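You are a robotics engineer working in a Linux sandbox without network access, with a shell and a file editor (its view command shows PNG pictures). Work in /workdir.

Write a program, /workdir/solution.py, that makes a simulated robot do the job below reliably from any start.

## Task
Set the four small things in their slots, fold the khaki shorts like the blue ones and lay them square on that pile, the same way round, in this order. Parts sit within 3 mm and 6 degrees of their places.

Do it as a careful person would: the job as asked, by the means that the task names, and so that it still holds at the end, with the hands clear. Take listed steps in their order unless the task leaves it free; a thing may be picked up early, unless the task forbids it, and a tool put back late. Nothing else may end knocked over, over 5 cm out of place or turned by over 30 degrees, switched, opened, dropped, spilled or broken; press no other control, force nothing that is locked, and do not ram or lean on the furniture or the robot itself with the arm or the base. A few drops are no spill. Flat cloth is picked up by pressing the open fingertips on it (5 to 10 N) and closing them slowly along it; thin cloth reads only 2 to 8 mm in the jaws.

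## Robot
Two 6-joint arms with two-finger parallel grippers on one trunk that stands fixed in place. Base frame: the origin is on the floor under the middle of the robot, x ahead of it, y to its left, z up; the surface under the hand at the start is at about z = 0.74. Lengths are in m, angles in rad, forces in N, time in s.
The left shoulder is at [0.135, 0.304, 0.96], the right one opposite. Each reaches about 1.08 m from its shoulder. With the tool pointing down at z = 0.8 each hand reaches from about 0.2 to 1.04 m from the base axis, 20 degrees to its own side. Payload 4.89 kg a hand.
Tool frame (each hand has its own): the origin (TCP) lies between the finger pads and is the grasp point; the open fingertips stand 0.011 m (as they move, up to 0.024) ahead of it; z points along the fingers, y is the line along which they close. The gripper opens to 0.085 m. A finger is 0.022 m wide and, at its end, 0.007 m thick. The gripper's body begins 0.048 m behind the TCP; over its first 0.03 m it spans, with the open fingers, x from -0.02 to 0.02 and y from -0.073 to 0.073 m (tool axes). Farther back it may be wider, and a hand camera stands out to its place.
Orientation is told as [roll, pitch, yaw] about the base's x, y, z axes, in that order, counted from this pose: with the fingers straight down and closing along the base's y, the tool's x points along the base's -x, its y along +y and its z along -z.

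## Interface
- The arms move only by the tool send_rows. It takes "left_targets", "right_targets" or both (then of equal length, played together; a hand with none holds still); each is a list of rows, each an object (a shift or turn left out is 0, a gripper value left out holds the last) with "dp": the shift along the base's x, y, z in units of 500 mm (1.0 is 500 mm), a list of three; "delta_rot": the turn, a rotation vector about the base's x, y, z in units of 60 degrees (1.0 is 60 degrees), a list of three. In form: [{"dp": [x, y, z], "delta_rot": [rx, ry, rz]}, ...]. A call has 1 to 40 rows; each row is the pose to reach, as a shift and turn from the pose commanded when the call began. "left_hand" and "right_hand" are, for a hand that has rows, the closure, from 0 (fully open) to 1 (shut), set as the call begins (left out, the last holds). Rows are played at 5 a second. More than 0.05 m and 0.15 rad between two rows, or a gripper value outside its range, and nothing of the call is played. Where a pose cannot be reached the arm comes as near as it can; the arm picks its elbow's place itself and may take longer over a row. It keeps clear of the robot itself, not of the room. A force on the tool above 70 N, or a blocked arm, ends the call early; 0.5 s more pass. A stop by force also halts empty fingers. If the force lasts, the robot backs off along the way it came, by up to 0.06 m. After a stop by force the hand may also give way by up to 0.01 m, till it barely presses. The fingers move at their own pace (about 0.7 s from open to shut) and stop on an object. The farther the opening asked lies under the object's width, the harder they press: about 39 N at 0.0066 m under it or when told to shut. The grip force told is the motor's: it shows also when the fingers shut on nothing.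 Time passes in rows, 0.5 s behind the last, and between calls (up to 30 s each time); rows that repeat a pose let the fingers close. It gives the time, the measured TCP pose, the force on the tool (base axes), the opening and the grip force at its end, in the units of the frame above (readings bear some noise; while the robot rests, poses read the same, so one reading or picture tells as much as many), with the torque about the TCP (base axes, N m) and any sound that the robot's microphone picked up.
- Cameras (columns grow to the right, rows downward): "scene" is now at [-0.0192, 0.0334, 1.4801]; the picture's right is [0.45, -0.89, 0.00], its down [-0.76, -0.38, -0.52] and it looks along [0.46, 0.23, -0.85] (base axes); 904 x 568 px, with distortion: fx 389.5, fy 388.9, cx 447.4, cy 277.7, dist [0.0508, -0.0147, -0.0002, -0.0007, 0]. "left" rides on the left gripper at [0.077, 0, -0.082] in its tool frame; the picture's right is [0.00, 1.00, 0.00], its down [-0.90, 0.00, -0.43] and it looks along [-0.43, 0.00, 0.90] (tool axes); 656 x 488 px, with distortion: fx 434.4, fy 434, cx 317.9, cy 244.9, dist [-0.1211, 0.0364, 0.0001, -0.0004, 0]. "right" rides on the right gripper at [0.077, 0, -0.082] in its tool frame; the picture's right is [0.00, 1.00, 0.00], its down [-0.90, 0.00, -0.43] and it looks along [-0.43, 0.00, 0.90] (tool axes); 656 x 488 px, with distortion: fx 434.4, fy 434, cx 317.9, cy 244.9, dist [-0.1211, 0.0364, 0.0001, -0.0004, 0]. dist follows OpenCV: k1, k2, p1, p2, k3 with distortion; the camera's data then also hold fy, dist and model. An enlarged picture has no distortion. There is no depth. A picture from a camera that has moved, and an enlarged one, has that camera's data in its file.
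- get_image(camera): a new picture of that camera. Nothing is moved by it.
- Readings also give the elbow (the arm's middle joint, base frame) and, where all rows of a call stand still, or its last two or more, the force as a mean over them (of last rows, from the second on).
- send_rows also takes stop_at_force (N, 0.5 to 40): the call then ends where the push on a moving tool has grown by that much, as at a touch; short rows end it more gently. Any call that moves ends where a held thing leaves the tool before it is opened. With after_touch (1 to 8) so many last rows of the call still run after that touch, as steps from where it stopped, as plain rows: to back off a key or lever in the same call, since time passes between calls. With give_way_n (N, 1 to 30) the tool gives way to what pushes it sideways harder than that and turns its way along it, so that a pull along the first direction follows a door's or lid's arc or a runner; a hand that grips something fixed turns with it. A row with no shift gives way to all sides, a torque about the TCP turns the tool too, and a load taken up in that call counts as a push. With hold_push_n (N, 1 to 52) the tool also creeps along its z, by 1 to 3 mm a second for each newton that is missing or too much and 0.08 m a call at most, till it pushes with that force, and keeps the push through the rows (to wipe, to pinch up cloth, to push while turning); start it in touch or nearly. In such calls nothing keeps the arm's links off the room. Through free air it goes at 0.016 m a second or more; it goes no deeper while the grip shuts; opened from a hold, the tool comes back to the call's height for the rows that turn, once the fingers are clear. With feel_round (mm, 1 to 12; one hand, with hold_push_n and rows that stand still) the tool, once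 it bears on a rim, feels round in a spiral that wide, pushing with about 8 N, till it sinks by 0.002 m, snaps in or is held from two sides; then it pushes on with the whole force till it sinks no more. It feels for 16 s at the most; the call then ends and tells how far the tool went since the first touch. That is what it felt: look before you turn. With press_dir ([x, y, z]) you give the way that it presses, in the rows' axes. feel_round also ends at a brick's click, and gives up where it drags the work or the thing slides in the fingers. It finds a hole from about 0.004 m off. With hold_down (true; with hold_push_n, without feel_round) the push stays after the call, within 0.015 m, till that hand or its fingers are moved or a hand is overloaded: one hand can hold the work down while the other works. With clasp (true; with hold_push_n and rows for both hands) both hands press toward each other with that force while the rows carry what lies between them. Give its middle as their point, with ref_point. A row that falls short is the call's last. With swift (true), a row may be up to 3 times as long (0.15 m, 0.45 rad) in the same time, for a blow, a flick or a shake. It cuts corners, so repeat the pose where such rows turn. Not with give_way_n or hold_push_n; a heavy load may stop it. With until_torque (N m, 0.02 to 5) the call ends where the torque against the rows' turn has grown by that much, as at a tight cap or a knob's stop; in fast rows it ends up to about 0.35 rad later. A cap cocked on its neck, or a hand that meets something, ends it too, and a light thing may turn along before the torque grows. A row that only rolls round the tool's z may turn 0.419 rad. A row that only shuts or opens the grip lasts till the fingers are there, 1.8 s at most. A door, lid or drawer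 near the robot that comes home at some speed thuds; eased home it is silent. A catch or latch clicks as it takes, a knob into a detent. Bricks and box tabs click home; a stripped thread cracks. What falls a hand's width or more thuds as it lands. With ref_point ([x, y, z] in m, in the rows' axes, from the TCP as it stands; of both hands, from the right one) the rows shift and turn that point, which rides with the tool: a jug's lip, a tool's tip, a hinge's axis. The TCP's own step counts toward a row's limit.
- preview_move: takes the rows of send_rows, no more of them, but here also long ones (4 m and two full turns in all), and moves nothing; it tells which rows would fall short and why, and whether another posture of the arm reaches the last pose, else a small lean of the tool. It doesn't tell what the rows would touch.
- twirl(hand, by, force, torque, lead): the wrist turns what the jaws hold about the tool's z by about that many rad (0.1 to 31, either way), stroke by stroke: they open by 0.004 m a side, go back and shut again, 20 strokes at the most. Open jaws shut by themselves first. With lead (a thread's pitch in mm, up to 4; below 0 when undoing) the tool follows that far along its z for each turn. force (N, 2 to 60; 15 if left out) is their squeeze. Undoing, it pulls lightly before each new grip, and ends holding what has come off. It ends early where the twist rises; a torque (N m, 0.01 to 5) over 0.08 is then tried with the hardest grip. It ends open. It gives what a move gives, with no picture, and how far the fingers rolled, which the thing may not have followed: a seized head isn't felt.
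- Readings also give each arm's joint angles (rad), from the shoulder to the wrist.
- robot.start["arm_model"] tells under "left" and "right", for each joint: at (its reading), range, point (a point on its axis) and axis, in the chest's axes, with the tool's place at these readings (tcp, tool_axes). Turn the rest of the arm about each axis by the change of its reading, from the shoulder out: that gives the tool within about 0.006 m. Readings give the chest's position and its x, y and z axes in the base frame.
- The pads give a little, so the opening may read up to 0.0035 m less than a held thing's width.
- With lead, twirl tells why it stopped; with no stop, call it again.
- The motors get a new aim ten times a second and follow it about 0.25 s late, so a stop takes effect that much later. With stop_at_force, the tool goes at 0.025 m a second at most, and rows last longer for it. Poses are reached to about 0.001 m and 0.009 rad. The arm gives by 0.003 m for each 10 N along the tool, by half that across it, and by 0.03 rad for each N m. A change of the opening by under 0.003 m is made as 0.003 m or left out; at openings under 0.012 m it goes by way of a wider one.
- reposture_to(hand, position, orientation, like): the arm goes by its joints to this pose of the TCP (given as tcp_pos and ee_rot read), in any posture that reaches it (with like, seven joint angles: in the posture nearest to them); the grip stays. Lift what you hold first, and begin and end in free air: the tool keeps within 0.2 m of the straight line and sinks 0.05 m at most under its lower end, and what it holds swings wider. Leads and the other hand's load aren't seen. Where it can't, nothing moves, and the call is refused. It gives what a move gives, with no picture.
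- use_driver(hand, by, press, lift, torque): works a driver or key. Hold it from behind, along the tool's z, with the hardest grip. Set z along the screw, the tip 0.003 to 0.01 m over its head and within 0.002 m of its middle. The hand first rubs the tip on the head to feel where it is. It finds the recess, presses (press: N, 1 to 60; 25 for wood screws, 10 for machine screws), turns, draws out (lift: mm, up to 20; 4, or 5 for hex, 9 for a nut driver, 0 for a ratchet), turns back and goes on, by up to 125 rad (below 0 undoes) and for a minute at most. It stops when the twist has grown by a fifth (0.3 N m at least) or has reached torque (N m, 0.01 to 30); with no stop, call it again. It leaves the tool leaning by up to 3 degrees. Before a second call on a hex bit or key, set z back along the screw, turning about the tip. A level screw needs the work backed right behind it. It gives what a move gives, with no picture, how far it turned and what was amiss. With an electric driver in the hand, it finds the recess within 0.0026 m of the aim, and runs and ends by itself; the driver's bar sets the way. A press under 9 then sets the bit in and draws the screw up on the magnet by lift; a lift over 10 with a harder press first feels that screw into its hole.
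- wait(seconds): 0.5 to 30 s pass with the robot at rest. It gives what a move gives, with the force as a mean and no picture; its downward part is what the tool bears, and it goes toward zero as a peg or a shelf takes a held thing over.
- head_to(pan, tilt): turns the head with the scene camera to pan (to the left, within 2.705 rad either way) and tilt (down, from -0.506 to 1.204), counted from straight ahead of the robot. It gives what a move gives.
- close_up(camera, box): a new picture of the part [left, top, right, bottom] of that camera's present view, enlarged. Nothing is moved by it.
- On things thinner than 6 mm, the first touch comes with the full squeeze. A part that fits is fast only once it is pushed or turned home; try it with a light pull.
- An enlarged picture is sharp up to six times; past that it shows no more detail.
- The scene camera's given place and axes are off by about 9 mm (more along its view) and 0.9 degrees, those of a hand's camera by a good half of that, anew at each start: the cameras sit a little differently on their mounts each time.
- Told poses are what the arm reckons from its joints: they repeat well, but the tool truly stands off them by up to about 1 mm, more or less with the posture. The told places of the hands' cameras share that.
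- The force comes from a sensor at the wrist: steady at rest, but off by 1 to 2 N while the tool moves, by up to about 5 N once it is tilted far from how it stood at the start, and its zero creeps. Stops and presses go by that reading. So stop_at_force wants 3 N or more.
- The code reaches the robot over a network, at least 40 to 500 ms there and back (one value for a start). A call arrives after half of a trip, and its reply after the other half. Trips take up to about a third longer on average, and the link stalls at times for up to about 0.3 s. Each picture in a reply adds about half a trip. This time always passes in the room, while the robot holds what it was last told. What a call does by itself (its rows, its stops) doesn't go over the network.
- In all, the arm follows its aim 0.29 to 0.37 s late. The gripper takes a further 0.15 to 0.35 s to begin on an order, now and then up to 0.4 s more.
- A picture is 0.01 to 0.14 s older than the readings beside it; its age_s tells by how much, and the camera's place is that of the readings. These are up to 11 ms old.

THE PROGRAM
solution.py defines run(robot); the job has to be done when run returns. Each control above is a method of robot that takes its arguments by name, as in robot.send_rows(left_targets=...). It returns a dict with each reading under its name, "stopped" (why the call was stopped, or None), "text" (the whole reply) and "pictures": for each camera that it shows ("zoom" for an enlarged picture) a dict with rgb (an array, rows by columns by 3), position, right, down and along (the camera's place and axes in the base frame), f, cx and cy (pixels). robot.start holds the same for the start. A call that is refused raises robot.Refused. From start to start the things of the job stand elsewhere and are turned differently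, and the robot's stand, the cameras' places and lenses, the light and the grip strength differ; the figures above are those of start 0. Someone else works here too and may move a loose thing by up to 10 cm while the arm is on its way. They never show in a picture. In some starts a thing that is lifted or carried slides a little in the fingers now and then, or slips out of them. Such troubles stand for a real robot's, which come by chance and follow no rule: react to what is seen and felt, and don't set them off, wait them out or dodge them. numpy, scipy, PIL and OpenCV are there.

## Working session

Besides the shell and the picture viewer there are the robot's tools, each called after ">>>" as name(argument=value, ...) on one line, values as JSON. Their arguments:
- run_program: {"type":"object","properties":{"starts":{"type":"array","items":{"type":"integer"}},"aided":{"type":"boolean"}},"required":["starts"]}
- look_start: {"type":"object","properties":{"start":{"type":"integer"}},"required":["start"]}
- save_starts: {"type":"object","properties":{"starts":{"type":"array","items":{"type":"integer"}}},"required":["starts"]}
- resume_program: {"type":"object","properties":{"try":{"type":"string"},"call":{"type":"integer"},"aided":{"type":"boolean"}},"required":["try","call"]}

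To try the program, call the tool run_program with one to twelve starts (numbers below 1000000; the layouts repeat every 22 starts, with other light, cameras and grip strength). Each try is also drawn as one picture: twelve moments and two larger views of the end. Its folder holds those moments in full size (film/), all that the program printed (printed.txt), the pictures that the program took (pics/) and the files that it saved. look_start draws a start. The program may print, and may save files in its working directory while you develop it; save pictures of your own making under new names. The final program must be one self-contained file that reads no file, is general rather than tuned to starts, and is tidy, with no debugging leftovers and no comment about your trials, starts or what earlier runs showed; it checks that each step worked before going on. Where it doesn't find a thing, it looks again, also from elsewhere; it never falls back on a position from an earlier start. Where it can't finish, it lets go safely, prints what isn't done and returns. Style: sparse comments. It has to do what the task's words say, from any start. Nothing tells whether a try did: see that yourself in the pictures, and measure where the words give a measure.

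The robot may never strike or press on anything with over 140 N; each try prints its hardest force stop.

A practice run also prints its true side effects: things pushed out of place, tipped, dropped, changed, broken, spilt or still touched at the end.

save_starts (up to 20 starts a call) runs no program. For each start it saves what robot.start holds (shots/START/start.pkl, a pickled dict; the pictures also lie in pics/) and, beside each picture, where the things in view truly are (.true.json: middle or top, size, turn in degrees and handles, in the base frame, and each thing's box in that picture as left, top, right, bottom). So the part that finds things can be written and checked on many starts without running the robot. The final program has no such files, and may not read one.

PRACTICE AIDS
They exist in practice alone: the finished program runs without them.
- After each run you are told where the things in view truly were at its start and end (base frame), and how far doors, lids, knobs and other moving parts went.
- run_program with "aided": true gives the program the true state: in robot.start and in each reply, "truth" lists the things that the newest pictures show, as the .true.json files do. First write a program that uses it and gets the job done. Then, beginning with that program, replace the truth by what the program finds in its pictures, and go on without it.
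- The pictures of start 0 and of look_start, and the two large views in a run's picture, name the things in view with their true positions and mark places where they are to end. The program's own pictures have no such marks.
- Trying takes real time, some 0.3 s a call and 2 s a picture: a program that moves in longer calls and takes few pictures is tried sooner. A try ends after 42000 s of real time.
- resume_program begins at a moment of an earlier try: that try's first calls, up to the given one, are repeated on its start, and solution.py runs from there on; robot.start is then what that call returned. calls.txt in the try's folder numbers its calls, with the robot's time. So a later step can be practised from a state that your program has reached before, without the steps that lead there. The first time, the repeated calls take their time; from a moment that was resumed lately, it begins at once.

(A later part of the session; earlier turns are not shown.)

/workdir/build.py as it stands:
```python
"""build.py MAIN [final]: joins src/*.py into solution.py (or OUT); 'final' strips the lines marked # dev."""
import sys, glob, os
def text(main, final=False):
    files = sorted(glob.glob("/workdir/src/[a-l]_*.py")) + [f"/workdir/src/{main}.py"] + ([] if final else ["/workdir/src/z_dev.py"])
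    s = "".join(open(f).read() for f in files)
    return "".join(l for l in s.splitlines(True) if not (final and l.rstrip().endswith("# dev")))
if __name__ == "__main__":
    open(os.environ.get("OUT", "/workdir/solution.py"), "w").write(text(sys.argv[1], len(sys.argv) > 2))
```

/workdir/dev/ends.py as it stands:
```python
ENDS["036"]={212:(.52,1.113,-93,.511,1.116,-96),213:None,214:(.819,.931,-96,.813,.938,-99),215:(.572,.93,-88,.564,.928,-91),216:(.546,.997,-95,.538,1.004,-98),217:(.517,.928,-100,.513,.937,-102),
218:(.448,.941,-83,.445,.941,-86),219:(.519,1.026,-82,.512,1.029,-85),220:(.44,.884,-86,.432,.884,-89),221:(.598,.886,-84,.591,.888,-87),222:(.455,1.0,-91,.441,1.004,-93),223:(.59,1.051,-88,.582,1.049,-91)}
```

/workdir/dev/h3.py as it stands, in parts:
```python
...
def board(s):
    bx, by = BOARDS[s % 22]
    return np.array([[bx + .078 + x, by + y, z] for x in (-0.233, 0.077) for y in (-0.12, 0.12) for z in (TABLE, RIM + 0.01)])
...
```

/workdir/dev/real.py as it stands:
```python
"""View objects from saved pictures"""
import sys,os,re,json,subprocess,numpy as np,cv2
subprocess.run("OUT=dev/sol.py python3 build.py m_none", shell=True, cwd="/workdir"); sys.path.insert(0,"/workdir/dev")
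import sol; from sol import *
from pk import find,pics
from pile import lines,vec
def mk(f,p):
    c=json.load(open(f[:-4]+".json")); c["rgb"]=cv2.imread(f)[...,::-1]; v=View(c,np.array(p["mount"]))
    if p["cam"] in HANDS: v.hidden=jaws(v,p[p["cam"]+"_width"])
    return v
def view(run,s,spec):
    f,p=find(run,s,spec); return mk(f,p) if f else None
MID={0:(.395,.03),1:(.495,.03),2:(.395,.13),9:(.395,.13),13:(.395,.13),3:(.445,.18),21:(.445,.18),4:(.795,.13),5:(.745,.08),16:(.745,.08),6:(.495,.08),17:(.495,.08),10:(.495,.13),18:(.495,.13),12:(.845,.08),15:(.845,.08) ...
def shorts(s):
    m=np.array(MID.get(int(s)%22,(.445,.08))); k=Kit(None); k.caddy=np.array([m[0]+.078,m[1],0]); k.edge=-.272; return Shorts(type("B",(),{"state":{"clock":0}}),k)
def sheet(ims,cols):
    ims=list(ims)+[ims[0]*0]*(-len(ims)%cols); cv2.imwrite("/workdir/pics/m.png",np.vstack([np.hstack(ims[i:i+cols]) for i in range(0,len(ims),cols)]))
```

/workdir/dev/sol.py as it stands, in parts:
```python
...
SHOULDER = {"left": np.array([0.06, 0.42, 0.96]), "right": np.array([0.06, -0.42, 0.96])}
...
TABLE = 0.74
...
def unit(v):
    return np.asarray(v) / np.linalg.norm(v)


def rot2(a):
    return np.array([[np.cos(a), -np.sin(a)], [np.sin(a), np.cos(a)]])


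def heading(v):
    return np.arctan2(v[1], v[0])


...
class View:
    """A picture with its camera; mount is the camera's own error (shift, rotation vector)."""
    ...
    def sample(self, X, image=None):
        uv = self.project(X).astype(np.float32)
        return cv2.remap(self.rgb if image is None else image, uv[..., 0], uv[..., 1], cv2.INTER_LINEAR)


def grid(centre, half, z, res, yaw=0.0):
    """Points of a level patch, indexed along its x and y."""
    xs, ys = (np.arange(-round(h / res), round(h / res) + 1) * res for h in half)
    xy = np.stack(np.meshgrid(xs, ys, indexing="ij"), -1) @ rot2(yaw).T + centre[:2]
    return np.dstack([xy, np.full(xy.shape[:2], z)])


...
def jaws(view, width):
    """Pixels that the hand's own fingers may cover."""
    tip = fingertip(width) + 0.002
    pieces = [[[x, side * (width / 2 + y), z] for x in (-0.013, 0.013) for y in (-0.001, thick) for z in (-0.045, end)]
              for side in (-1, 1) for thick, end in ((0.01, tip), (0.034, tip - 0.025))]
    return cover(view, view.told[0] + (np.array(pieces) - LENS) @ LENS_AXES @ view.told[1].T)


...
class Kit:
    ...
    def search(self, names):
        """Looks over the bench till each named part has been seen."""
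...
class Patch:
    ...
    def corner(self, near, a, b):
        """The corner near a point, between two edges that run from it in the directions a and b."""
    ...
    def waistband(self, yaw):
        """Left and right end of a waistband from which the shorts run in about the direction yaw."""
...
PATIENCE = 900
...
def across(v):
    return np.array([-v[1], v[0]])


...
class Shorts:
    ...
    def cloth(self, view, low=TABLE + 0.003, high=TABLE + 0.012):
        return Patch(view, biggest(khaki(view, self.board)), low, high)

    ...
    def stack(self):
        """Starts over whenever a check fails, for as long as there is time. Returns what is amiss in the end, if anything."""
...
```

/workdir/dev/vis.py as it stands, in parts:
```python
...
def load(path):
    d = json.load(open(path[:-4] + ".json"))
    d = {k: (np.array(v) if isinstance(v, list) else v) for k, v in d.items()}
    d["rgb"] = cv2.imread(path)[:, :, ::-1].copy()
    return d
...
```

```bash
cd /workdir
cat dev/packs.py; cat dev/final_check.py | head -60; for s in 213 214 215 216 222; do python3 - <<E
import glob,json
o=[]
for f in sorted(glob.glob("runs/036_start$s/pics/*left.json")):
    c=json.load(open(f))
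    if c["along"][2]<-.7 and c["position"][2]>1.07 and int(f.split("/")[-1][:3])>150: o.append("%s(%.2f,%.2f,%.2f)"%(f.split("/")[-1][:3],*c["position"]))
print($s," ".join(o[:24]))
E
done
```

```text
"""packs.py RUN S start:pic,... : rectified packs (on the table or pile) with measures"""
from real import *
def V_(f):
    c=json.load(open(f[:-4]+".json")); c["rgb"]=cv2.imread(f)[...,::-1]; v=View(c,np.zeros(6)); v.hidden=jaws(v,.085); return v
run,S=sys.argv[1],int(sys.argv[2]); ims=[]; mm=lambda a:np.round(1000*np.array(a)).astype(int).tolist()
for spec in sys.argv[3].split(","):
    s,n=spec.split(":"); v=V_(f"/workdir/runs/{run}_start{s}/pics/{int(n):03d}_left.png"); sh=shorts(s); g=PILE_TOP if v.pos[1]>.7 else TABLE
    k=sh.cloth(v,g+.003,g+.013); k.points=k.points[k.points[:,1]>sh.middle[1]-.39]; pl,err=k.fit([0,-.8]); d=polygon_distance(k.local(pl),HULL); e=polygon_distance(k.local(pl),FOLDED)
    print(spec,"yaw %.2f"%pl[2],"size",mm(np.ptp(k.local(pl),axis=0)-np.ptp(FOLDED,axis=0)),"out",mm(d.max()),"at",mm(k.local(pl)[d.argmax()]),"gap",mm(-e.min()),"at",mm(k.local(pl)[e.argmin()]),"creased %.3f"%k.creased(pl,g+.025))
    X=grid(pl[:2],(.21,.21),g+.01,.42/S,pl[2]); im=np.ascontiguousarray(np.stack([v.sample(X,v.rgb[...,c].astype(np.float32)) for c in (2,1,0)],-1)[:S,:S]); im=np.uint8(np.clip(im*(150/np.percentile(im,80)),0,255))
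    cv2.polylines(im,[np.int32((FOLDED[:,::-1]+.21)/.42*S)],True,(0,255,255),1); im=np.ascontiguousarray(im[::-1,::-1]); cv2.putText(im,spec,(4,16),0,.55,(255,255,255),2); ims.append(im)
sheet(ims,4)
"""final_check.py RUN : rectified last pictures + measures against the true top slab (ENDS holds the run report's end truth)"""
from real import *
import glob
ENDS={
"035":{200:(.451,1.003,-90,.447,1.0,-94),201:(.589,1.052,-88,.582,1.049,-91),202:(.928,.988,-103,.927,.997,-106),203:None,204:(.566,.94,-95,.558,.945,-97),205:(.544,.933,-86,.536,.933,-89),
206:(.473,.945,-93,.464,.947,-95),207:(.407,.981,-90,.399,.979,-92),208:(.531,.985,-87,.523,.985,-90),209:(.486,.959,-90,.478,.957,-92),210:(.972,.932,-96,.966,.939,-99),211:(.452,.997,-89,.447,.994,-93)}}
exec(open("ends.py").read()) if os.path.exists("ends.py") else None
def V_(f):
    c=json.load(open(f[:-4]+".json")); c["rgb"]=cv2.imread(f)[...,::-1]; v=View(c,np.zeros(6)); v.hidden=jaws(v,.085); return v
def place(t): 
    a=np.radians(t[2]+90); return np.r_[np.array(t[:2])+rot2(a)@[0,.0025],a]
run=sys.argv[1]; ims=[]; S=int(sys.argv[2]) if len(sys.argv)>2 else 400; only=list(map(int,sys.argv[3].split(","))) if len(sys.argv)>3 else None
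for s,t in ENDS[run].items():
    if t is None or (only and s not in only): continue
    fs=sorted(glob.glob(f"/workdir/runs/{run}_start{s}/pics/*_left.png")); v=V_(fs[-1]); top=place(t[:3]); bot=place(t[3:]); sh=shorts(s)
    # camera bias: the bare pile as the same camera saw it, against the truth
    bias=None
    for f in fs[::-1][1:]:
        w=V_(f)
        if np.linalg.norm(w.pos[:2]-top[:2])<.2 and w.pos[2]>1.15:
            p=Patch(w,biggest(blue(w)),TABLE+.004,PILE_TOP)
            if abs(p.area-.069)<.006: bias=p.fit([top[2]])[0]-(top+bot)/2; break
    k=sh.cloth(v,PILE_TOP+.003,PILE_TOP+.013); k.points=k.points-bias[:2]; k.middle=k.middle-bias[:2]; pl,err=k.fit([top[2]])
    ext=lambda P:np.r_[FOLDED.min(0)-k.local(P).min(0),k.local(P).max(0)-FOLDED.max(0)]
    mm=lambda a:np.round(1000*np.array(a)).astype(int).tolist()
    print(s,"bias",mm(bias[:2]),"edges top",mm(ext(top)),"bottom",mm(ext(bot)),"size",mm(np.ptp(k.local(pl),axis=0)-np.ptp(FOLDED,axis=0)),"yaw %.1f"%np.degrees(pl[2]-top[2]),"out",mm(polygon_distance(k.local(pl),HULL).max()),"creased %.3f"%k.creased(pl+np.r_[bias[:2],0],PILE_TOP+.025),k.whole)
    X=grid(top[:2]+bias[:2],(.21,.21),PILE_TOP+.01,.42/S,top[2]); im=np.ascontiguousarray(np.stack([v.sample(X,v.rgb[...,c].astype(np.float32)) for c in (2,1,0)],-1)[:S,:S]); im=np.uint8(np.clip(im*(150/np.percentile(im,80)),0,255))
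    cv2.polylines(im,[np.int32((FOLDED[:,::-1]+.21)/.42*S)],True,(0,255,255),1); im=np.ascontiguousarray(im[::-1,::-1]); cv2.putText(im,str(s),(4,16),0,.55,(255,255,255),2); ims.append(im)
sheet(ims,4 if S<=400 else 2)
213 151(0.77,-0.18,1.22) 193(0.70,0.42,1.21) 201(0.76,0.36,1.11) 222(0.83,0.92,1.23) 224(0.75,-0.19,1.22) 249(0.88,0.87,1.22) 255(0.86,0.89,1.21) 341(0.70,0.42,1.21) 384(0.70,0.42,1.21) 392(0.76,0.36,1.11) 411(0.85,0.89,1.23) 413(0.75,-0.19,1.22) 419(0.77,-0.18,1.22) 501(0.70,0.42,1.21) 503(0.72,0.42,1.20) 510(0.94,0.42,1.21) 512(0.77,-0.18,1.21) 514(0.84,0.53,1.21) 516(0.83,0.92,1.21) 519(0.91,0.09,1.21) 521(1.02,0.51,1.16) 526(0.94,0.42,1.22) 528(0.77,-0.18,1.21) 530(0.85,0.53,1.21)
214 176(0.68,0.49,1.22) 185(0.72,0.41,1.12) 206(0.78,0.95,1.24) 208(0.68,-0.21,1.22) 215(0.72,-0.22,1.22) 299(0.68,0.49,1.21) 355(0.68,0.49,1.22) 363(0.70,0.41,1.11) 382(0.80,0.93,1.24) 385(0.68,-0.21,1.22) 391(0.72,-0.22,1.22) 430(0.68,0.49,1.21) 473(0.68,0.49,1.22) 480(0.71,0.41,1.11) 500(0.80,0.93,1.24) 502(0.68,-0.21,1.22) 525(0.81,0.90,1.22) 549(0.81,0.90,1.22)
215 174(0.61,0.49,1.22) 183(0.68,0.41,1.11) 205(0.54,0.96,1.24) 207(0.76,0.24,1.22) 214(0.78,0.26,1.22) 312(0.61,0.49,1.21) 320(0.66,0.39,1.12) 341(0.57,0.94,1.24) 343(0.77,0.23,1.22) 352(0.60,0.91,1.21) 376(0.60,0.91,1.21)
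216 202(0.58,0.54,1.22) 210(0.60,0.47,1.12) 232(0.54,1.02,1.24) 234(0.78,0.24,1.22) 244(0.56,0.97,1.21) 249(0.53,0.99,1.21) 308(0.58,0.54,1.21) 400(0.58,0.54,1.22) 408(0.65,0.42,1.12) 428(0.55,1.00,1.24) 430(0.78,0.23,1.22) 439(0.56,0.97,1.21) 463(0.56,0.97,1.21)
222 183(0.39,0.58,1.22) 333(0.58,0.54,1.22) 341(0.60,0.48,1.11) 364(0.45,1.02,1.25) 366(0.70,0.19,1.22) 375(0.49,0.99,1.22) 381(0.45,1.00,1.21) 421(0.58,0.54,1.22) 464(0.58,0.54,1.22) 472(0.62,0.43,1.12) 492(0.46,1.00,1.24) 498(0.45,1.00,1.24) 500(0.70,0.27,1.22) 509(0.49,0.99,1.22) 532(0.49,0.99,1.21)
```

```bash
cd /workdir/dev && python3 packs.py 036 400 213:224,213:249,213:413,214:208,214:385,214:502,215:207,215:343,216:234,216:244,222:366,222:375
```

```text
213:224 yaw -0.08 size [11, -56] out 10 at [122, 163] gap 19 at [-115, 133] creased 0.000
213:249 yaw -0.21 size [14, 27] out 17 at [107, 169] gap 14 at [122, 139] creased 0.008
213:413 yaw -0.09 size [4, -45] out 6 at [-142, -11] gap 48 at [19, -100] creased 0.302
214:208 yaw -0.05 size [3, -23] out 5 at [-101, 157] gap 38 at [86, 114] creased 0.227
214:385 yaw -0.04 size [3, -26] out 3 at [-139, -74] gap 39 at [92, 113] creased 0.227
214:502 yaw -0.03 size [6, -53] out 5 at [-126, 157] gap 10 at [126, 122] creased 0.009
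215:207 yaw -0.88 size [25, -21] out 18 at [-154, 92] gap 31 at [7, -118] creased 0.000
215:343 yaw -0.83 size [24, -7] out 15 at [-151, 49] gap 17 at [49, -138] creased 0.001
216:234 yaw -0.84 size [5, -31] out 3 at [-139, 43] gap 33 at [33, -119] creased 0.002
216:244 yaw -0.05 size [1, -16] out 2 at [-138, 106] gap 16 at [50, -139] creased 0.000
222:366 yaw -0.80 size [7, -5] out 4 at [-140, 5] gap 11 at [-124, -115] creased 0.005
222:375 yaw -0.02 size [-2, 2] out 6 at [-112, 158] gap 13 at [123, 137] creased 0.033
```

View /workdir/pics/m.png

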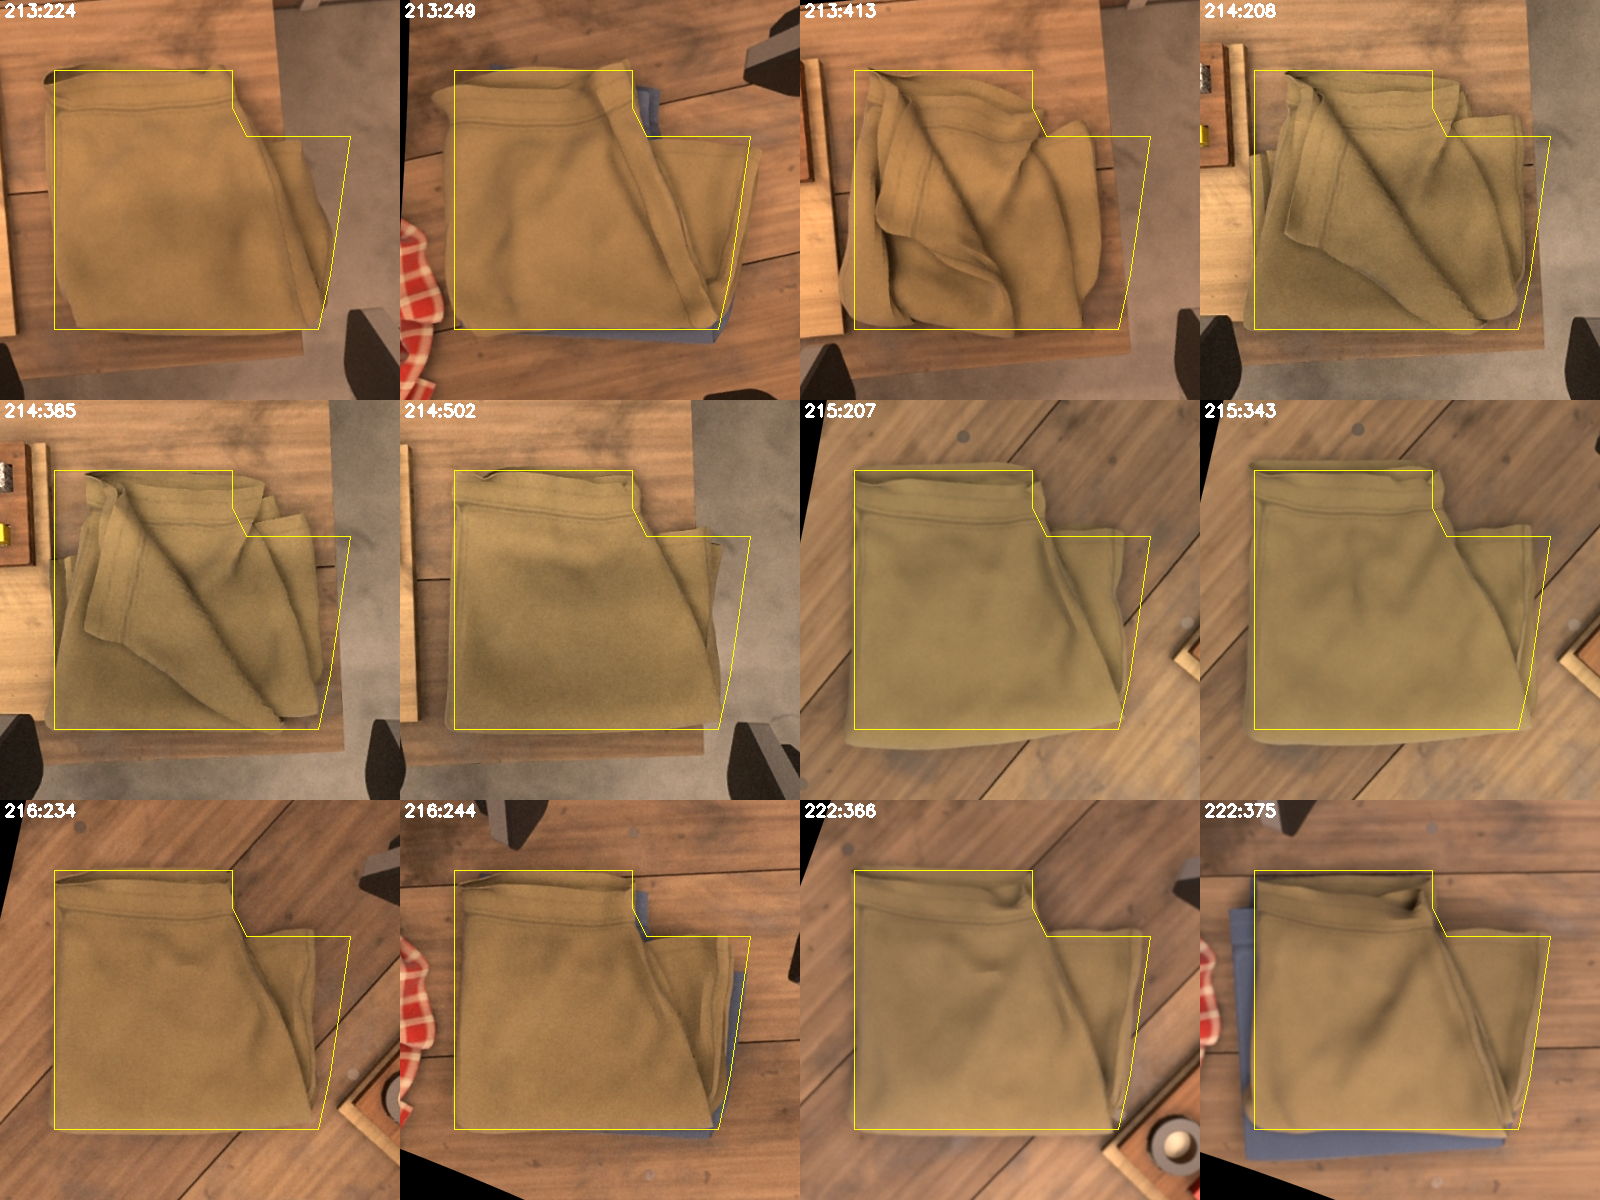

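```bash
cd /workdir/dev && cat > dbl.py <<'E'
"""dbl.py run:start:pic,... : rectified doubled waistbands with the planned pinches"""
from real import *
import glob
def V_(f):
    c=json.load(open(f[:-4]+".json")); c["rgb"]=cv2.imread(f)[...,::-1]; v=View(c,np.zeros(6)); v.hidden=jaws(v,.085); return v
S=int(sys.argv[2]) if len(sys.argv)>2 else 400; ims=[]; mm=lambda a:np.round(1000*np.array(a)).astype(int).tolist()
for spec in sys.argv[1].split(","):
    run,s,n=spec.split(":"); fs=sorted(glob.glob(f"/workdir/runs/{run}_start{s}/pics/*_left.png")); i=[int(f.split("/")[-1][:3]) for f in fs].index(int(n))
    sh=shorts(s); p0=sh.cloth(V_(fs[i-1]),TABLE+.002,TABLE+.005); left,right,err=p0.waistband(0); u=unit(right-left); v=across(u); middle=(left+right)/2
    w=V_(fs[i]); p=sh.cloth(w,TABLE+.003,TABLE+.008); a,b=p.corner(middle,u,v),p.corner(right,-u,v); U=unit(b-a); Vv=across(U)
    print(spec,"right",np.round(right,3),"len",mm(np.linalg.norm(right-left)),"yaw %.2f"%heading(v),"dbl len",mm(np.linalg.norm(b-a)),"end-right",mm([(b-right)@u,(b-right)@v]),"fold-mid",mm([(a-middle)@u,(a-middle)@v]),"reachR %.3f"%np.linalg.norm(b-SHOULDER["right"][:2]))
    c=(a+b)/2+.07*Vv; H=.14
    X=grid(c,(H,H),TABLE+.006,2*H/S,heading(Vv)); im=np.ascontiguousarray(np.stack([w.sample(X,w.rgb[...,k].astype(np.float32)) for k in (2,1,0)],-1)[:S,:S]); im=np.uint8(np.clip(im*(170/np.percentile(im,80)),0,255))
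    for q in (a+.018*U+.021*Vv,b-.028*U+.021*Vv):
        l=(q-c)@rot2(heading(Vv)); cv2.circle(im,tuple(np.int32((l[::-1]+H)/2/H*S).tolist()),3,(0,255,255),-1)
    im=np.ascontiguousarray(im[::-1,::-1]); cv2.putText(im,spec,(4,16),0,.55,(255,255,255),2); ims.append(im)
sheet(ims,4)
E
python3 dbl.py 036:214:185,036:214:363,036:213:392,036:214:480,036:213:201,036:215:183,036:216:210,036:222:341 480
```

```text
036:214:185 right [0.626 0.294] len 380 yaw 0.02 dbl len 192 end-right [-4, -9] fold-mid [-6, -13] reachR 0.908
036:214:363 right [0.607 0.299] len 374 yaw 0.02 dbl len 194 end-right [-6, -7] fold-mid [-13, 1] reachR 0.904
036:213:392 right [0.722 0.247] len 382 yaw 0.08 dbl len 186 end-right [-5, -8] fold-mid [0, -6] reachR 0.937
036:214:480 right [0.604 0.303] len 383 yaw -0.03 dbl len 197 end-right [-8, -10] fold-mid [-14, -3] reachR 0.906
036:213:201 right [0.735 0.241] len 379 yaw 0.13 dbl len 193 end-right [-1, -4] fold-mid [-5, -5] reachR 0.942
036:215:183 right [0.587 0.288] len 390 yaw 0.08 dbl len 201 end-right [-8, -7] fold-mid [-14, -12] reachR 0.884
036:216:210 right [0.504 0.37 ] len 371 yaw -0.01 dbl len 185 end-right [3, -14] fold-mid [4, -17] reachR 0.896
036:222:341 right [0.485 0.389] len 382 yaw -0.10 dbl len 194 end-right [10, -7] fold-mid [7, -13] reachR 0.902
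```

View /workdir/pics/m.png

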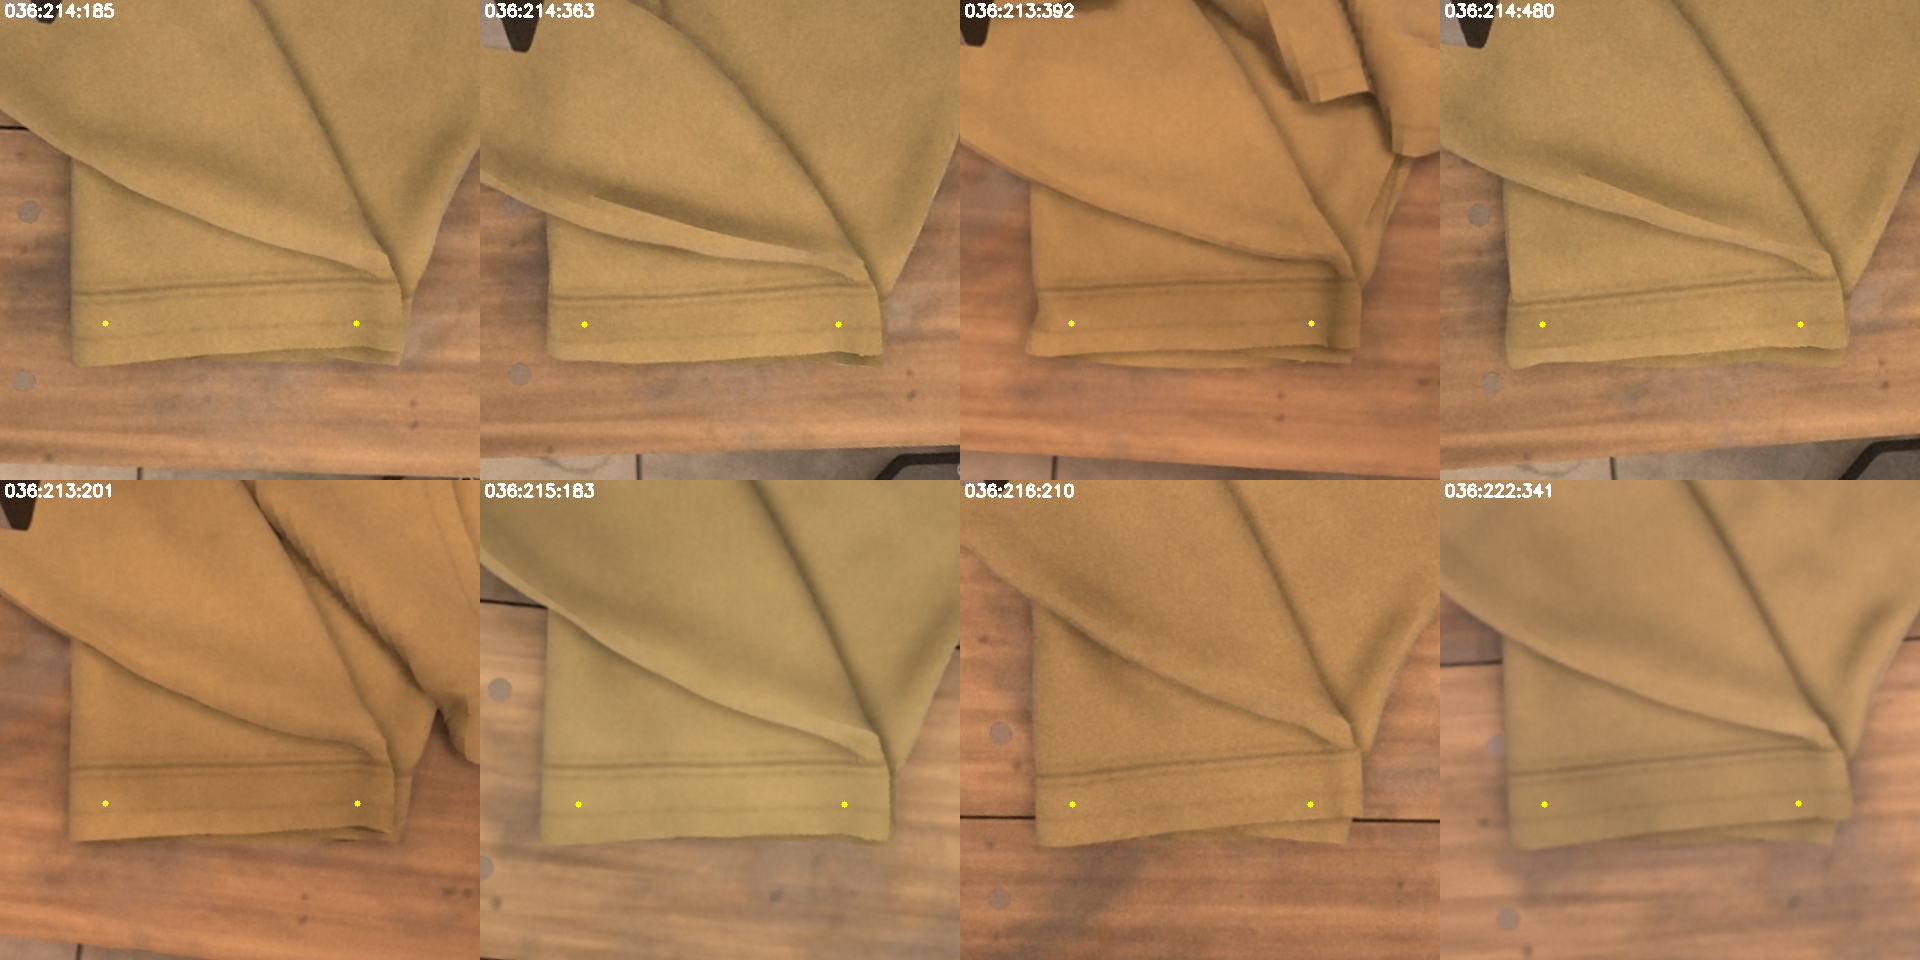

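```bash
cd /workdir && ls runs | sed 's/_start.*//' | uniq -c | tail -20 | tr '\n' ';'; echo; cat src/z_dev.py; grep -n -A8 " doubled" runs/029_start173/printed.txt | cut -c1-230
```

```text
     12 017;      9 018;      1 019;     12 020;     12 021;      1 022;      1 023;      1 024;      1 025;      1 026;     12 027;     12 028;     12 029;      1 030;      4 031;      4 032;      4 033;      2 034;     12 035;     12 036;


import json, os, time, traceback
LIMIT = [1e9]; LOG = [None]; T0 = time.time()
def trace(b, *a):
    if LOG[0] is None: return
    if b.state['clock'] > LIMIT[0]: raise TimeoutError
    s = b.state; r = lambda v, n=3: np.round(v, n).tolist()
    f = lambda v: r(v, 4) if isinstance(v, (np.ndarray, float, np.floating)) else v
    if a[0] == "pic":
        LOG[1].write(json.dumps(dict(t=s["clock"], cam=a[1], mount=b.mount[a[1]].tolist(), truth=s.get("truth"), **{k: s[k] for k in s if k.endswith(("_tcp_pos", "_ee_rot", "_width", "_force"))})) + "\n"); LOG[1].flush(); return
    print(f"[{s['clock']:.1f}|{time.time() - T0:.0f}]", *map(f, a), "| L", r(s["left_tcp_pos"]), r(s["left_force"], 1), s["left_width"], "R", r(s["right_tcp_pos"]), r(s["right_force"], 1), s["right_width"], (s["stopped"] or "")[:90], file=LOG[0], flush=True)
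def dev_open():
    LOG[:] = open("log.txt", "w"), open("pics.jsonl", "w")
def dev_start():
    return int(os.getcwd().split("start")[-1])
PEEK = [True]
def peek(b, cam):
    if PEEK[0]: b.look(cam)
V = {}
```

```bash
cd /workdir && ls runs/029_start173; python3 - <<'E'
import glob,re
for r in ("020","021","027","028","029"):
    for d in sorted(glob.glob(f"runs/{r}_start*")):
        try: L=open(d+"/log.txt").read().split("\n")
        except Exception as e: print(d,"nolog"); continue
        for i,l in enumerate(L):
            if "] doubled" in l:
                seg=[]
                for m in L[i+1:]:
                    if "] doubled" in m or "TROUBLE" in m: seg.append(m); break
                    seg.append(m)
                def W(m):
                    g=re.search(r"\| L \[(.*?)\] \[(.*?)\] (\S+) R \[(.*?)\] \[(.*?)\] (\S+)",m); return float(g[3])*1000,float(g[6])*1000,g[4]
                pr=next((m for m in seg if "] pinch right" in m),None); hg=next((m for m in seg if "] hanging" in m),None); pk=next((m for m in seg if "] pack " in m and "pack up" not in m),None)
                if pr: print(d[5:],"R %.1f"%W(pr)[1],"at",W(pr)[2],"| hang L %.1f R %.1f"%W(hg)[:2] if hg else "", "|",pk.split("|")[1].split("] ",2)[-1][:90] if pk else "-")
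E
```

```text
calls.txt
film.png
log.txt
pics.jsonl
printed.txt
solution.py
020_start176 R 5.2 at 0.524, 0.276, 0.768 | hang L 10.0 R 4.4 | 0.0035 [0.0068, -0.0009] 0.0107 -0.0167 0.0726 True 
020_start177 R 6.4 at 0.532, 0.28, 0.771 | hang L 9.9 R 4.8 | 0.0047 [0.0036, 0.0194] 0.0149 -0.0163 0.0713 True 
020_start178 R 9.9 at 0.516, 0.37, 0.769 | hang L 5.8 R 9.3 | 0.0109 [0.0075, 0.0421] 0.0263 -0.0213 0.0776 True 
020_start179 R 5.1 at 0.494, 0.4, 0.771 | hang L 6.5 R 4.4 | 0.0042 [0.0079, -0.019] 0.0062 -0.0202 0.0705 True 
020_start180 R 10.1 at 0.74, 0.258, 0.769 | hang L 6.2 R 9.7 | 0.0091 [-0.0016, 0.0038] 0.0245 -0.0285 0.0646 False 
020_start181 R 10.5 at 0.645, 0.297, 0.768 | hang L 5.6 R 10.5 | 0.0054 [0.0127, 0.0037] 0.0244 -0.034 0.0714 False 
020_start186 R 4.1 at 0.507, 0.409, 0.769 | hang L 10.4 R 4.1 | 0.0036 [0.0077, 0.0021] 0.0158 -0.0118 0.073 True 
020_start188 R 3.7 at 0.706, 0.27, 0.77 | hang L 5.2 R 3.7 | 0.0064 [0.0143, -0.0025] 0.0107 -0.0339 0.0685 True 
020_start190 R 4.4 at 0.512, 0.407, 0.771 | hang L 6.1 R 4.1 | 0.0037 [0.0066, -0.0197] 0.0039 -0.0184 0.0681 False 
020_start191 R 3.4 at 0.746, 0.288, 0.773 | hang L 5.3 R 3.0 | 0.0061 [0.0113, -0.0135] 0.0096 -0.0243 0.0676 False 
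020_start192 R 4.4 at 0.666, 0.31, 0.771 | hang L 5.6 R 4.0 | 0.0048 [0.0006, -0.0156] 0.007 -0.0216 0.0679 False 
020_start195 R 4.0 at 0.564, 0.3, 0.772 | hang L 5.6 R 3.6 | 0.0069 [0.0144, 0.0262] 0.0247 -0.0204 0.0739 True 
021_start180 R 4.7 at 0.707, 0.321, 0.77 | hang L 6.2 R 4.3 | 0.003 [0.0097, -0.0658] 0.0084 -0.0132 0.0004 False 
021_start181 R 6.3 at 0.691, 0.293, 0.771 | hang L 4.9 R 4.9 | 0.003 [0.0073, -0.0675] 0.0066 -0.0146 0.0 True 
021_start182 R 9.6 at 0.556, 0.332, 0.769 | hang L 4.1 R 5.6 | 0.0137 [-0.0355, 0.0313] 0.0253 -0.0704 0.0784 True 
021_start182 R 10.7 at 0.563, 0.314, 0.768 | hang L 5.9 R 10.4 | 0.0111 [0.0149, 0.0536] 0.0499 -0.0208 0.201 True 
021_start183 R 9.1 at 0.549, 0.332, 0.769 | hang L 7.3 R 6.3 | 0.0053 [0.0169, -0.0175] 0.0124 -0.0211 0.0 True 
021_start183 R 9.1 at 0.554, 0.343, 0.771 | hang L 11.9 R 8.4 | 0.0098 [0.0257, 0.0191] 0.0305 -0.038 0.0 True 
021_start184 R 6.9 at 0.572, 0.329, 0.768 | hang L 9.2 R 6.3 | 0.003 [0.0058, -0.0053] 0.0038 -0.0155 0.0 True 
021_start185 R 4.4 at 0.551, 0.368, 0.768 | hang L 5.9 R 4.4 | 0.0039 [0.0098, -0.0109] 0.0055 -0.0212 0.0033 True 
021_start188 R 10.0 at 0.762, 0.279, 0.772 | hang L 3.7 R 8.5 | 0.0068 [0.0213, -0.0637] 0.0184 -0.0387 0.0 True 
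021_start189 R 7.3 at 0.541, 0.354, 0.768 | hang L 5.7 R 3.9 | 0.0038 [0.0084, -0.0171] 0.0068 -0.0168 0.0045 True 
021_start189 R 9.6 at 0.53, 0.366, 0.769 | hang L 5.7 R 8.1 | -
021_start190 R 4.4 at 0.482, 0.423, 0.769 | hang L 9.5 R 4.1 | 0.0027 [0.0072, -0.0815] 0.0066 -0.0135 0.0104 False 
021_start190 R 5.1 at 0.537, 0.38, 0.77 | hang L 9.9 R 4.8 | -
021_start193 R 4.7 at 0.573, 0.341, 0.77 | hang L 6.0 R 4.5 | 0.0049 [0.018, -0.0057] 0.0146 -0.0169 0.001 True 
021_start194 R 4.7 at 0.553, 0.378, 0.769 | hang L 5.5 R 4.5 | 0.0043 [0.0092, -0.0205] 0.0055 -0.0189 0.0023 True 
021_start194 R 6.7 at 0.538, 0.349, 0.772 | hang L 6.0 R 4.7 | -
021_start197 R 11.5 at 0.51, 0.448, 0.768 | hang L 6.0 R 9.1 | 0.0085 [0.0162, 0.0309] 0.0272 -0.0279 0.1848 True 
027_start154 R 5.9 at 0.555, 0.292, 0.768 | hang L 6.3 R 5.9 | 0.0035 [0.0038, -0.01] 0.0029 -0.0195 0.0 True 
027_start155 R 6.9 at 0.556, 0.3, 0.768 | hang L 8.8 R 6.4 | 0.0028 [0.0085, 0.0032] 0.0087 -0.0238 0.0 True 
027_start155 R 6.9 at 0.581, 0.274, 0.772 | hang L 7.6 R 6.4 | 0.0056 [0.0177, -0.0104] 0.0134 -0.0275 0.0 True 
027_start156 R 7.6 at 0.528, 0.38, 0.769 | hang L 4.0 R 6.4 | 0.0043 [0.0093, 0.0188] 0.0156 -0.0182 0.0 True 
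027_start157 R 4.8 at 0.497, 0.406, 0.77 | hang L 10.3 R 4.4 | 0.0031 [0.0078, 0.008] 0.0071 -0.0092 0.0069 True 
027_start164 R 4.4 at 0.53, 0.39, 0.77 | hang L 4.4 R 4.0 | 0.0043 [0.0091, -0.006] 0.0063 -0.0099 0.003 True 
027_start165 R 7.1 at 0.595, 0.323, 0.768 | hang L 9.9 R 6.4 | 0.0027 [0.0057, 0.0011] 0.0085 -0.0132 0.0 True 
027_start165 R 8.0 at 0.574, 0.344, 0.769  | -
027_start169 R 4.5 at 0.78, 0.263, 0.769 | hang L 3.6 R 3.9 | 0.0028 [0.0105, -0.0476] 0.0054 -0.0126 0.0112 False 
027_start174 R 6.4 at 0.559, 0.333, 0.768 | hang L 5.3 R 4.8 | 0.0043 [0.0058, -0.0094] 0.004 -0.0134 0.0013 True 
027_start180 R 4.7 at 0.721, 0.325, 0.769 | hang L 3.1 R 4.7 | 0.0048 [0.0196, -0.0775] 0.0133 -0.0219 0.0 False 
027_start182 R 6.3 at 0.547, 0.321, 0.768 | hang L 10.4 R 5.9 | 0.0031 [0.0103, 0.0086] 0.0097 -0.0087 0.001 True 
027_start190 R 4.4 at 0.477, 0.432, 0.772 | hang L 5.4 R 3.7 | 0.0024 [0.0054, -0.0667] 0.0078 -0.0129 0.0 False 
027_start190 R 4.8 at 0.494, 0.43, 0.772 | hang L 5.4 R 4.1 | 0.0033 [0.01, -0.0776] 0.0068 -0.016 0.0025 False 
027_start197 R 8.4 at 0.545, 0.376, 0.769 | hang L 3.1 R 6.7 | 0.0076 [0.0172, 0.02] 0.0172 -0.0267 0.0 True 
028_start156 R 6.4 at 0.534, 0.385, 0.769 | hang L 9.2 R 5.6 | 0.005 [0.0159, -0.0229] 0.0091 -0.0222 0.0021 True 
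028_start161 R 4.4 at 0.552, 0.346, 0.769 | hang L 7.2 R 4.4 | 0.0057 [0.0067, -0.0234] 0.0136 -0.025 0.0018 True 
028_start163 R 4.3 at 0.524, 0.384, 0.77 | hang L 4.3 R 3.9 | 0.0055 [0.0033, -0.0213] 0.0085 -0.024 0.0006 True 
028_start169 R 6.3 at 0.765, 0.274, 0.772 | hang L 4.5 R 4.8 | 0.0019 [0.0075, -0.0488] 0.0057 -0.0077 0.0023 False 
028_start170 R 6.5 at 0.633, 0.345, 0.77 | hang L 10.8 R 4.0 | 0.0019 [0.006, -0.071] 0.0072 -0.0068 0.0009 False 
028_start172 R 6.4 at 0.537, 0.371, 0.771 | hang L 6.4 R 4.8 | 0.0078 [0.011, -0.0314] 0.0221 -0.0343 0.0039 True 
028_start173 R 6.3 at 0.543, 0.339, 0.769 | hang L 5.3 R 5.9 | 0.0049 [0.0105, -0.018] 0.0102 -0.021 0.0 True 
028_start182 R 6.7 at 0.563, 0.339, 0.77 | hang L 5.9 R 4.1 | 0.007 [0.0115, -0.0275] 0.0097 -0.0291 0.0 True 
028_start188 R 5.9 at 0.751, 0.262, 0.773 | hang L 3.0 R 4.1 | 0.0057 [0.0108, -0.0834] 0.0149 -0.0256 0.0003 True 
028_start190 R 6.1 at 0.477, 0.442, 0.769 | hang L 10.5 R 4.4 | 0.0022 [0.0047, -0.0847] 0.0075 -0.0069 0.0 False 
028_start197 R 6.5 at 0.534, 0.398, 0.77 | hang L 6.5 R 4.3 | 0.0055 [0.0048, -0.0282] 0.0052 -0.0273 0.0178 True 
029_start156 R 7.2 at 0.538, 0.373, 0.771 | hang L 3.2 R 6.0 | 0.0041 [0.0161, 0.0079] 0.013 -0.0241 0.0 True 
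029_start166 R 6.8 at 0.756, 0.253, 0.771 | hang L 9.6 R 4.0 | 0.0028 [0.0088, -0.052] 0.0075 -0.0088 0.0 True 
029_start169 R 4.8 at 0.758, 0.289, 0.773 | hang L 5.1 R 3.9 | 0.005 [0.0196, -0.0505] 0.012 -0.0209 0.0 True 
029_start170 R 6.8 at 0.615, 0.321, 0.77 | hang L 2.9 R 4.7 | 0.0023 [0.0048, -0.0702] 0.0082 -0.011 0.0 True 
029_start172 R 6.8 at 0.513, 0.401, 0.772 | hang L 6.0 R 4.0 | 0.0055 [0.0131, -0.0178] 0.007 -0.0286 0.0008 True 
029_start173 R 6.3 at 0.545, 0.346, 0.768 | hang L 4.9 R 5.9 | 0.0053 [0.0078, -0.0203] 0.0043 -0.0244 0.0 True 
029_start177 R 6.1 at 0.534, 0.307, 0.77 | hang L 6.1 R 5.1 | 0.0048 [0.0087, -0.023] 0.0049 -0.0253 0.0 True 
029_start179 R 4.4 at 0.501, 0.437, 0.77 | hang L 4.4 R 4.4 | 0.006 [0.0053, -0.0224] 0.0048 -0.029 0.0031 True 
029_start180 R 6.2 at 0.701, 0.312, 0.772 | hang L 5.5 R 4.7 | -
029_start183 R 6.3 at 0.558, 0.327, 0.768 | hang L 10.9 R 5.9 | 0.0033 [0.0084, -0.0029] 0.0052 -0.0129 0.0 True 
029_start188 R 8.9 at 0.743, 0.275, 0.769 | hang L 9.2 R 8.1 | 0.0066 [0.0142, 0.0038] 0.0224 -0.0248 0.1919 True 
029_start190 R 4.1 at 0.49, 0.442, 0.772 | hang L 6.1 R 3.7 | 0.0017 [0.0064, -0.0768] 0.0046 -0.0109 0.0056 False 
```

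```bash
cd /workdir && cat src/m_ghost.py | head -5; cat src/m_tow.py | head -40; cat build.py; grep -n -A10 "def shorts" dev/real.py; awk '$1>=150 && $1<=192' runs/036_start214/calls.txt | tr '\n' ';'; cd dev; python3 - <<'E'
from real import *
sh=shorts("214"); print(sh.middle, sh.front, sh.board.round(3).tolist())
E
```

```text
class FakePatch:
    def __init__(s, sh):
        s.sh = sh; s.area = 0.07; s.whole = True; s.middle = sh.last


def slabs(b):
    T = sorted([t for t in b.state.get("truth") or [] if "folded" in t["name"]], key=lambda t: -t.get("middle", t.get("centre"))[2])
    return [np.round(np.r_[1000 * np.array(t.get("middle", t.get("centre")))[:2], t.get("turn", t.get("yaw"))]).astype(int).tolist() for t in T]


def draw(self, yaw, crawl=3, chunk=0, high=0.09, knee=0.85, lag=None):
    b, h = self.bot, "left"
    start, last = b.pose[h][0] + 0.024 * b.pose[h][1][:, 2], self.pile[2] + DIAGONAL
    goal = self.pile[:2] + rot2(self.pile[2]) @ FOLDED[0] - 0.035 * rot2(last)[:, 0]
    lag = 0.3 * (self.pile[2] - yaw) - 0.19 if lag is None else lag
    places, headings = tow(start[:2], yaw + DIAGONAL, goal, last + lag)
    heights = np.interp(np.linspace(0, 1, len(places)), [0, 0.15, knee, 1], [start[2], PILE_TOP + high, PILE_TOP + high, PILE_TOP + 0.02])
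    tilts = 0.6 * np.clip((1.05 - np.linalg.norm(places - SHOULDER[h][:2], axis=1)) / 0.1, 0.15, 1)
    stops = [{h: tip_at(h, at(xy, z), aim(ahead + np.pi, tilt, -1.57)), "rows": crawl if np.linalg.norm(xy - self.pile[:2]) < 0.24 else 1}
             for xy, z, ahead, tilt in zip(places, heights, headings, tilts)]
    if chunk:
        b.call("head_to", pan=1.0, tilt=0.62)
        cuts = [1] + list(range(14, 25, chunk)) + [25]
        for i, j in zip(cuts, cuts[1:]):
            if j > i:
                self.bring(*stops[i:j], step=0.04)
                b.look("scene")
                print(j - 1, np.round(1000 * np.linalg.norm(places[j - 1] - goal)), slabs(b), np.round(b.state["left_force"], 1))
    else:
        self.bring(*stops[1:], step=0.04)
    b.look(h)
    print("drawn", slabs(b), np.round(b.state["left_force"], 1))
    self.let_go(h, width=0.035, rise=0.03)
    self.last = self.pile[:2]


def run(robot):
    dev_open()
    b = Bot(robot)
    b.mount["left"] = np.array(MOUNT)
    kit = Kit(b); kit.caddy = np.array(CADDY); kit.edge = -0.272
    s = Shorts(b, kit); s.pile = np.array([0.5179, 0.9307, -0.1896])
    try:
"""build.py MAIN [final]: joins src/*.py into solution.py (or OUT); 'final' strips the lines marked # dev."""
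import sys, glob, os
def text(main, final=False):
    files = sorted(glob.glob("/workdir/src/[a-l]_*.py")) + [f"/workdir/src/{main}.py"] + ([] if final else ["/workdir/src/z_dev.py"])
    s = "".join(open(f).read() for f in files)
    return "".join(l for l in s.splitlines(True) if not (final and l.rstrip().endswith("# dev")))
if __name__ == "__main__":
    open(os.environ.get("OUT", "/workdir/solution.py"), "w").write(text(sys.argv[1], len(sys.argv) > 2))
14:def shorts(s):
15-    m=np.array(MID.get(int(s)%22,(.445,.08))); k=Kit(None); k.caddy=np.array([m[0]+.078,m[1],0]); k.edge=-.272; return Shorts(type("B",(),{"state":{"clock":0}}),k)
16-def sheet(ims,cols):
17-    ims=list(ims)+[ims[0]*0]*(-len(ims)%cols); cv2.imwrite("/workdir/pics/m.png",np.vstack([np.hstack(ims[i:i+cols]) for i in range(0,len(ims),cols)]))
150 203.4 s send_rows;151 203.5 s get_image;152 205.6 s send_rows;153 207.7 s send_rows;154 209.9 s send_rows;155 213.8 s send_rows;156 218.0 s send_rows;157 219.4 s send_rows;158 219.4 s get_image;159 221.4 s send_rows;160 223.6 s send_rows;161 225.6 s send_rows;162 229.1 s send_rows;163 230.1 s send_rows;164 231.6 s send_rows;165 233.6 s send_rows;166 239.7 s send_rows;167 241.4 s send_rows;168 245.0 s send_rows;169 247.0 s send_rows;170 252.4 s send_rows;171 257.2 s send_rows;172 261.0 s send_rows;173 265.5 s send_rows;174 267.8 s send_rows;175 270.5 s send_rows;176 270.6 s get_image;177 273.5 s send_rows;178 273.5 s get_image;179 274.7 s head_to;180 277.1 s send_rows;181 278.6 s send_rows;182 279.6 s send_rows;183 281.0 s send_rows;184 281.0 s get_image;185 283.6 s send_rows;186 285.9 s send_rows;187 288.8 s send_rows;188 293.8 s send_rows;189 295.8 s send_rows;190 295.8 s get_image;191 297.6 s send_rows;192 297.6 s get_image;[0.745 0.08 ] 0.5509999999999999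 [[0.59, -0.04, 0.74], [0.59, -0.04, 0.777], [0.59, 0.2, 0.74], [0.59, 0.2, 0.777], [0.9, -0.04, 0.74], [0.9, -0.04, 0.777], [0.9, 0.2, 0.74], [0.9, 0.2, 0.777]]
```

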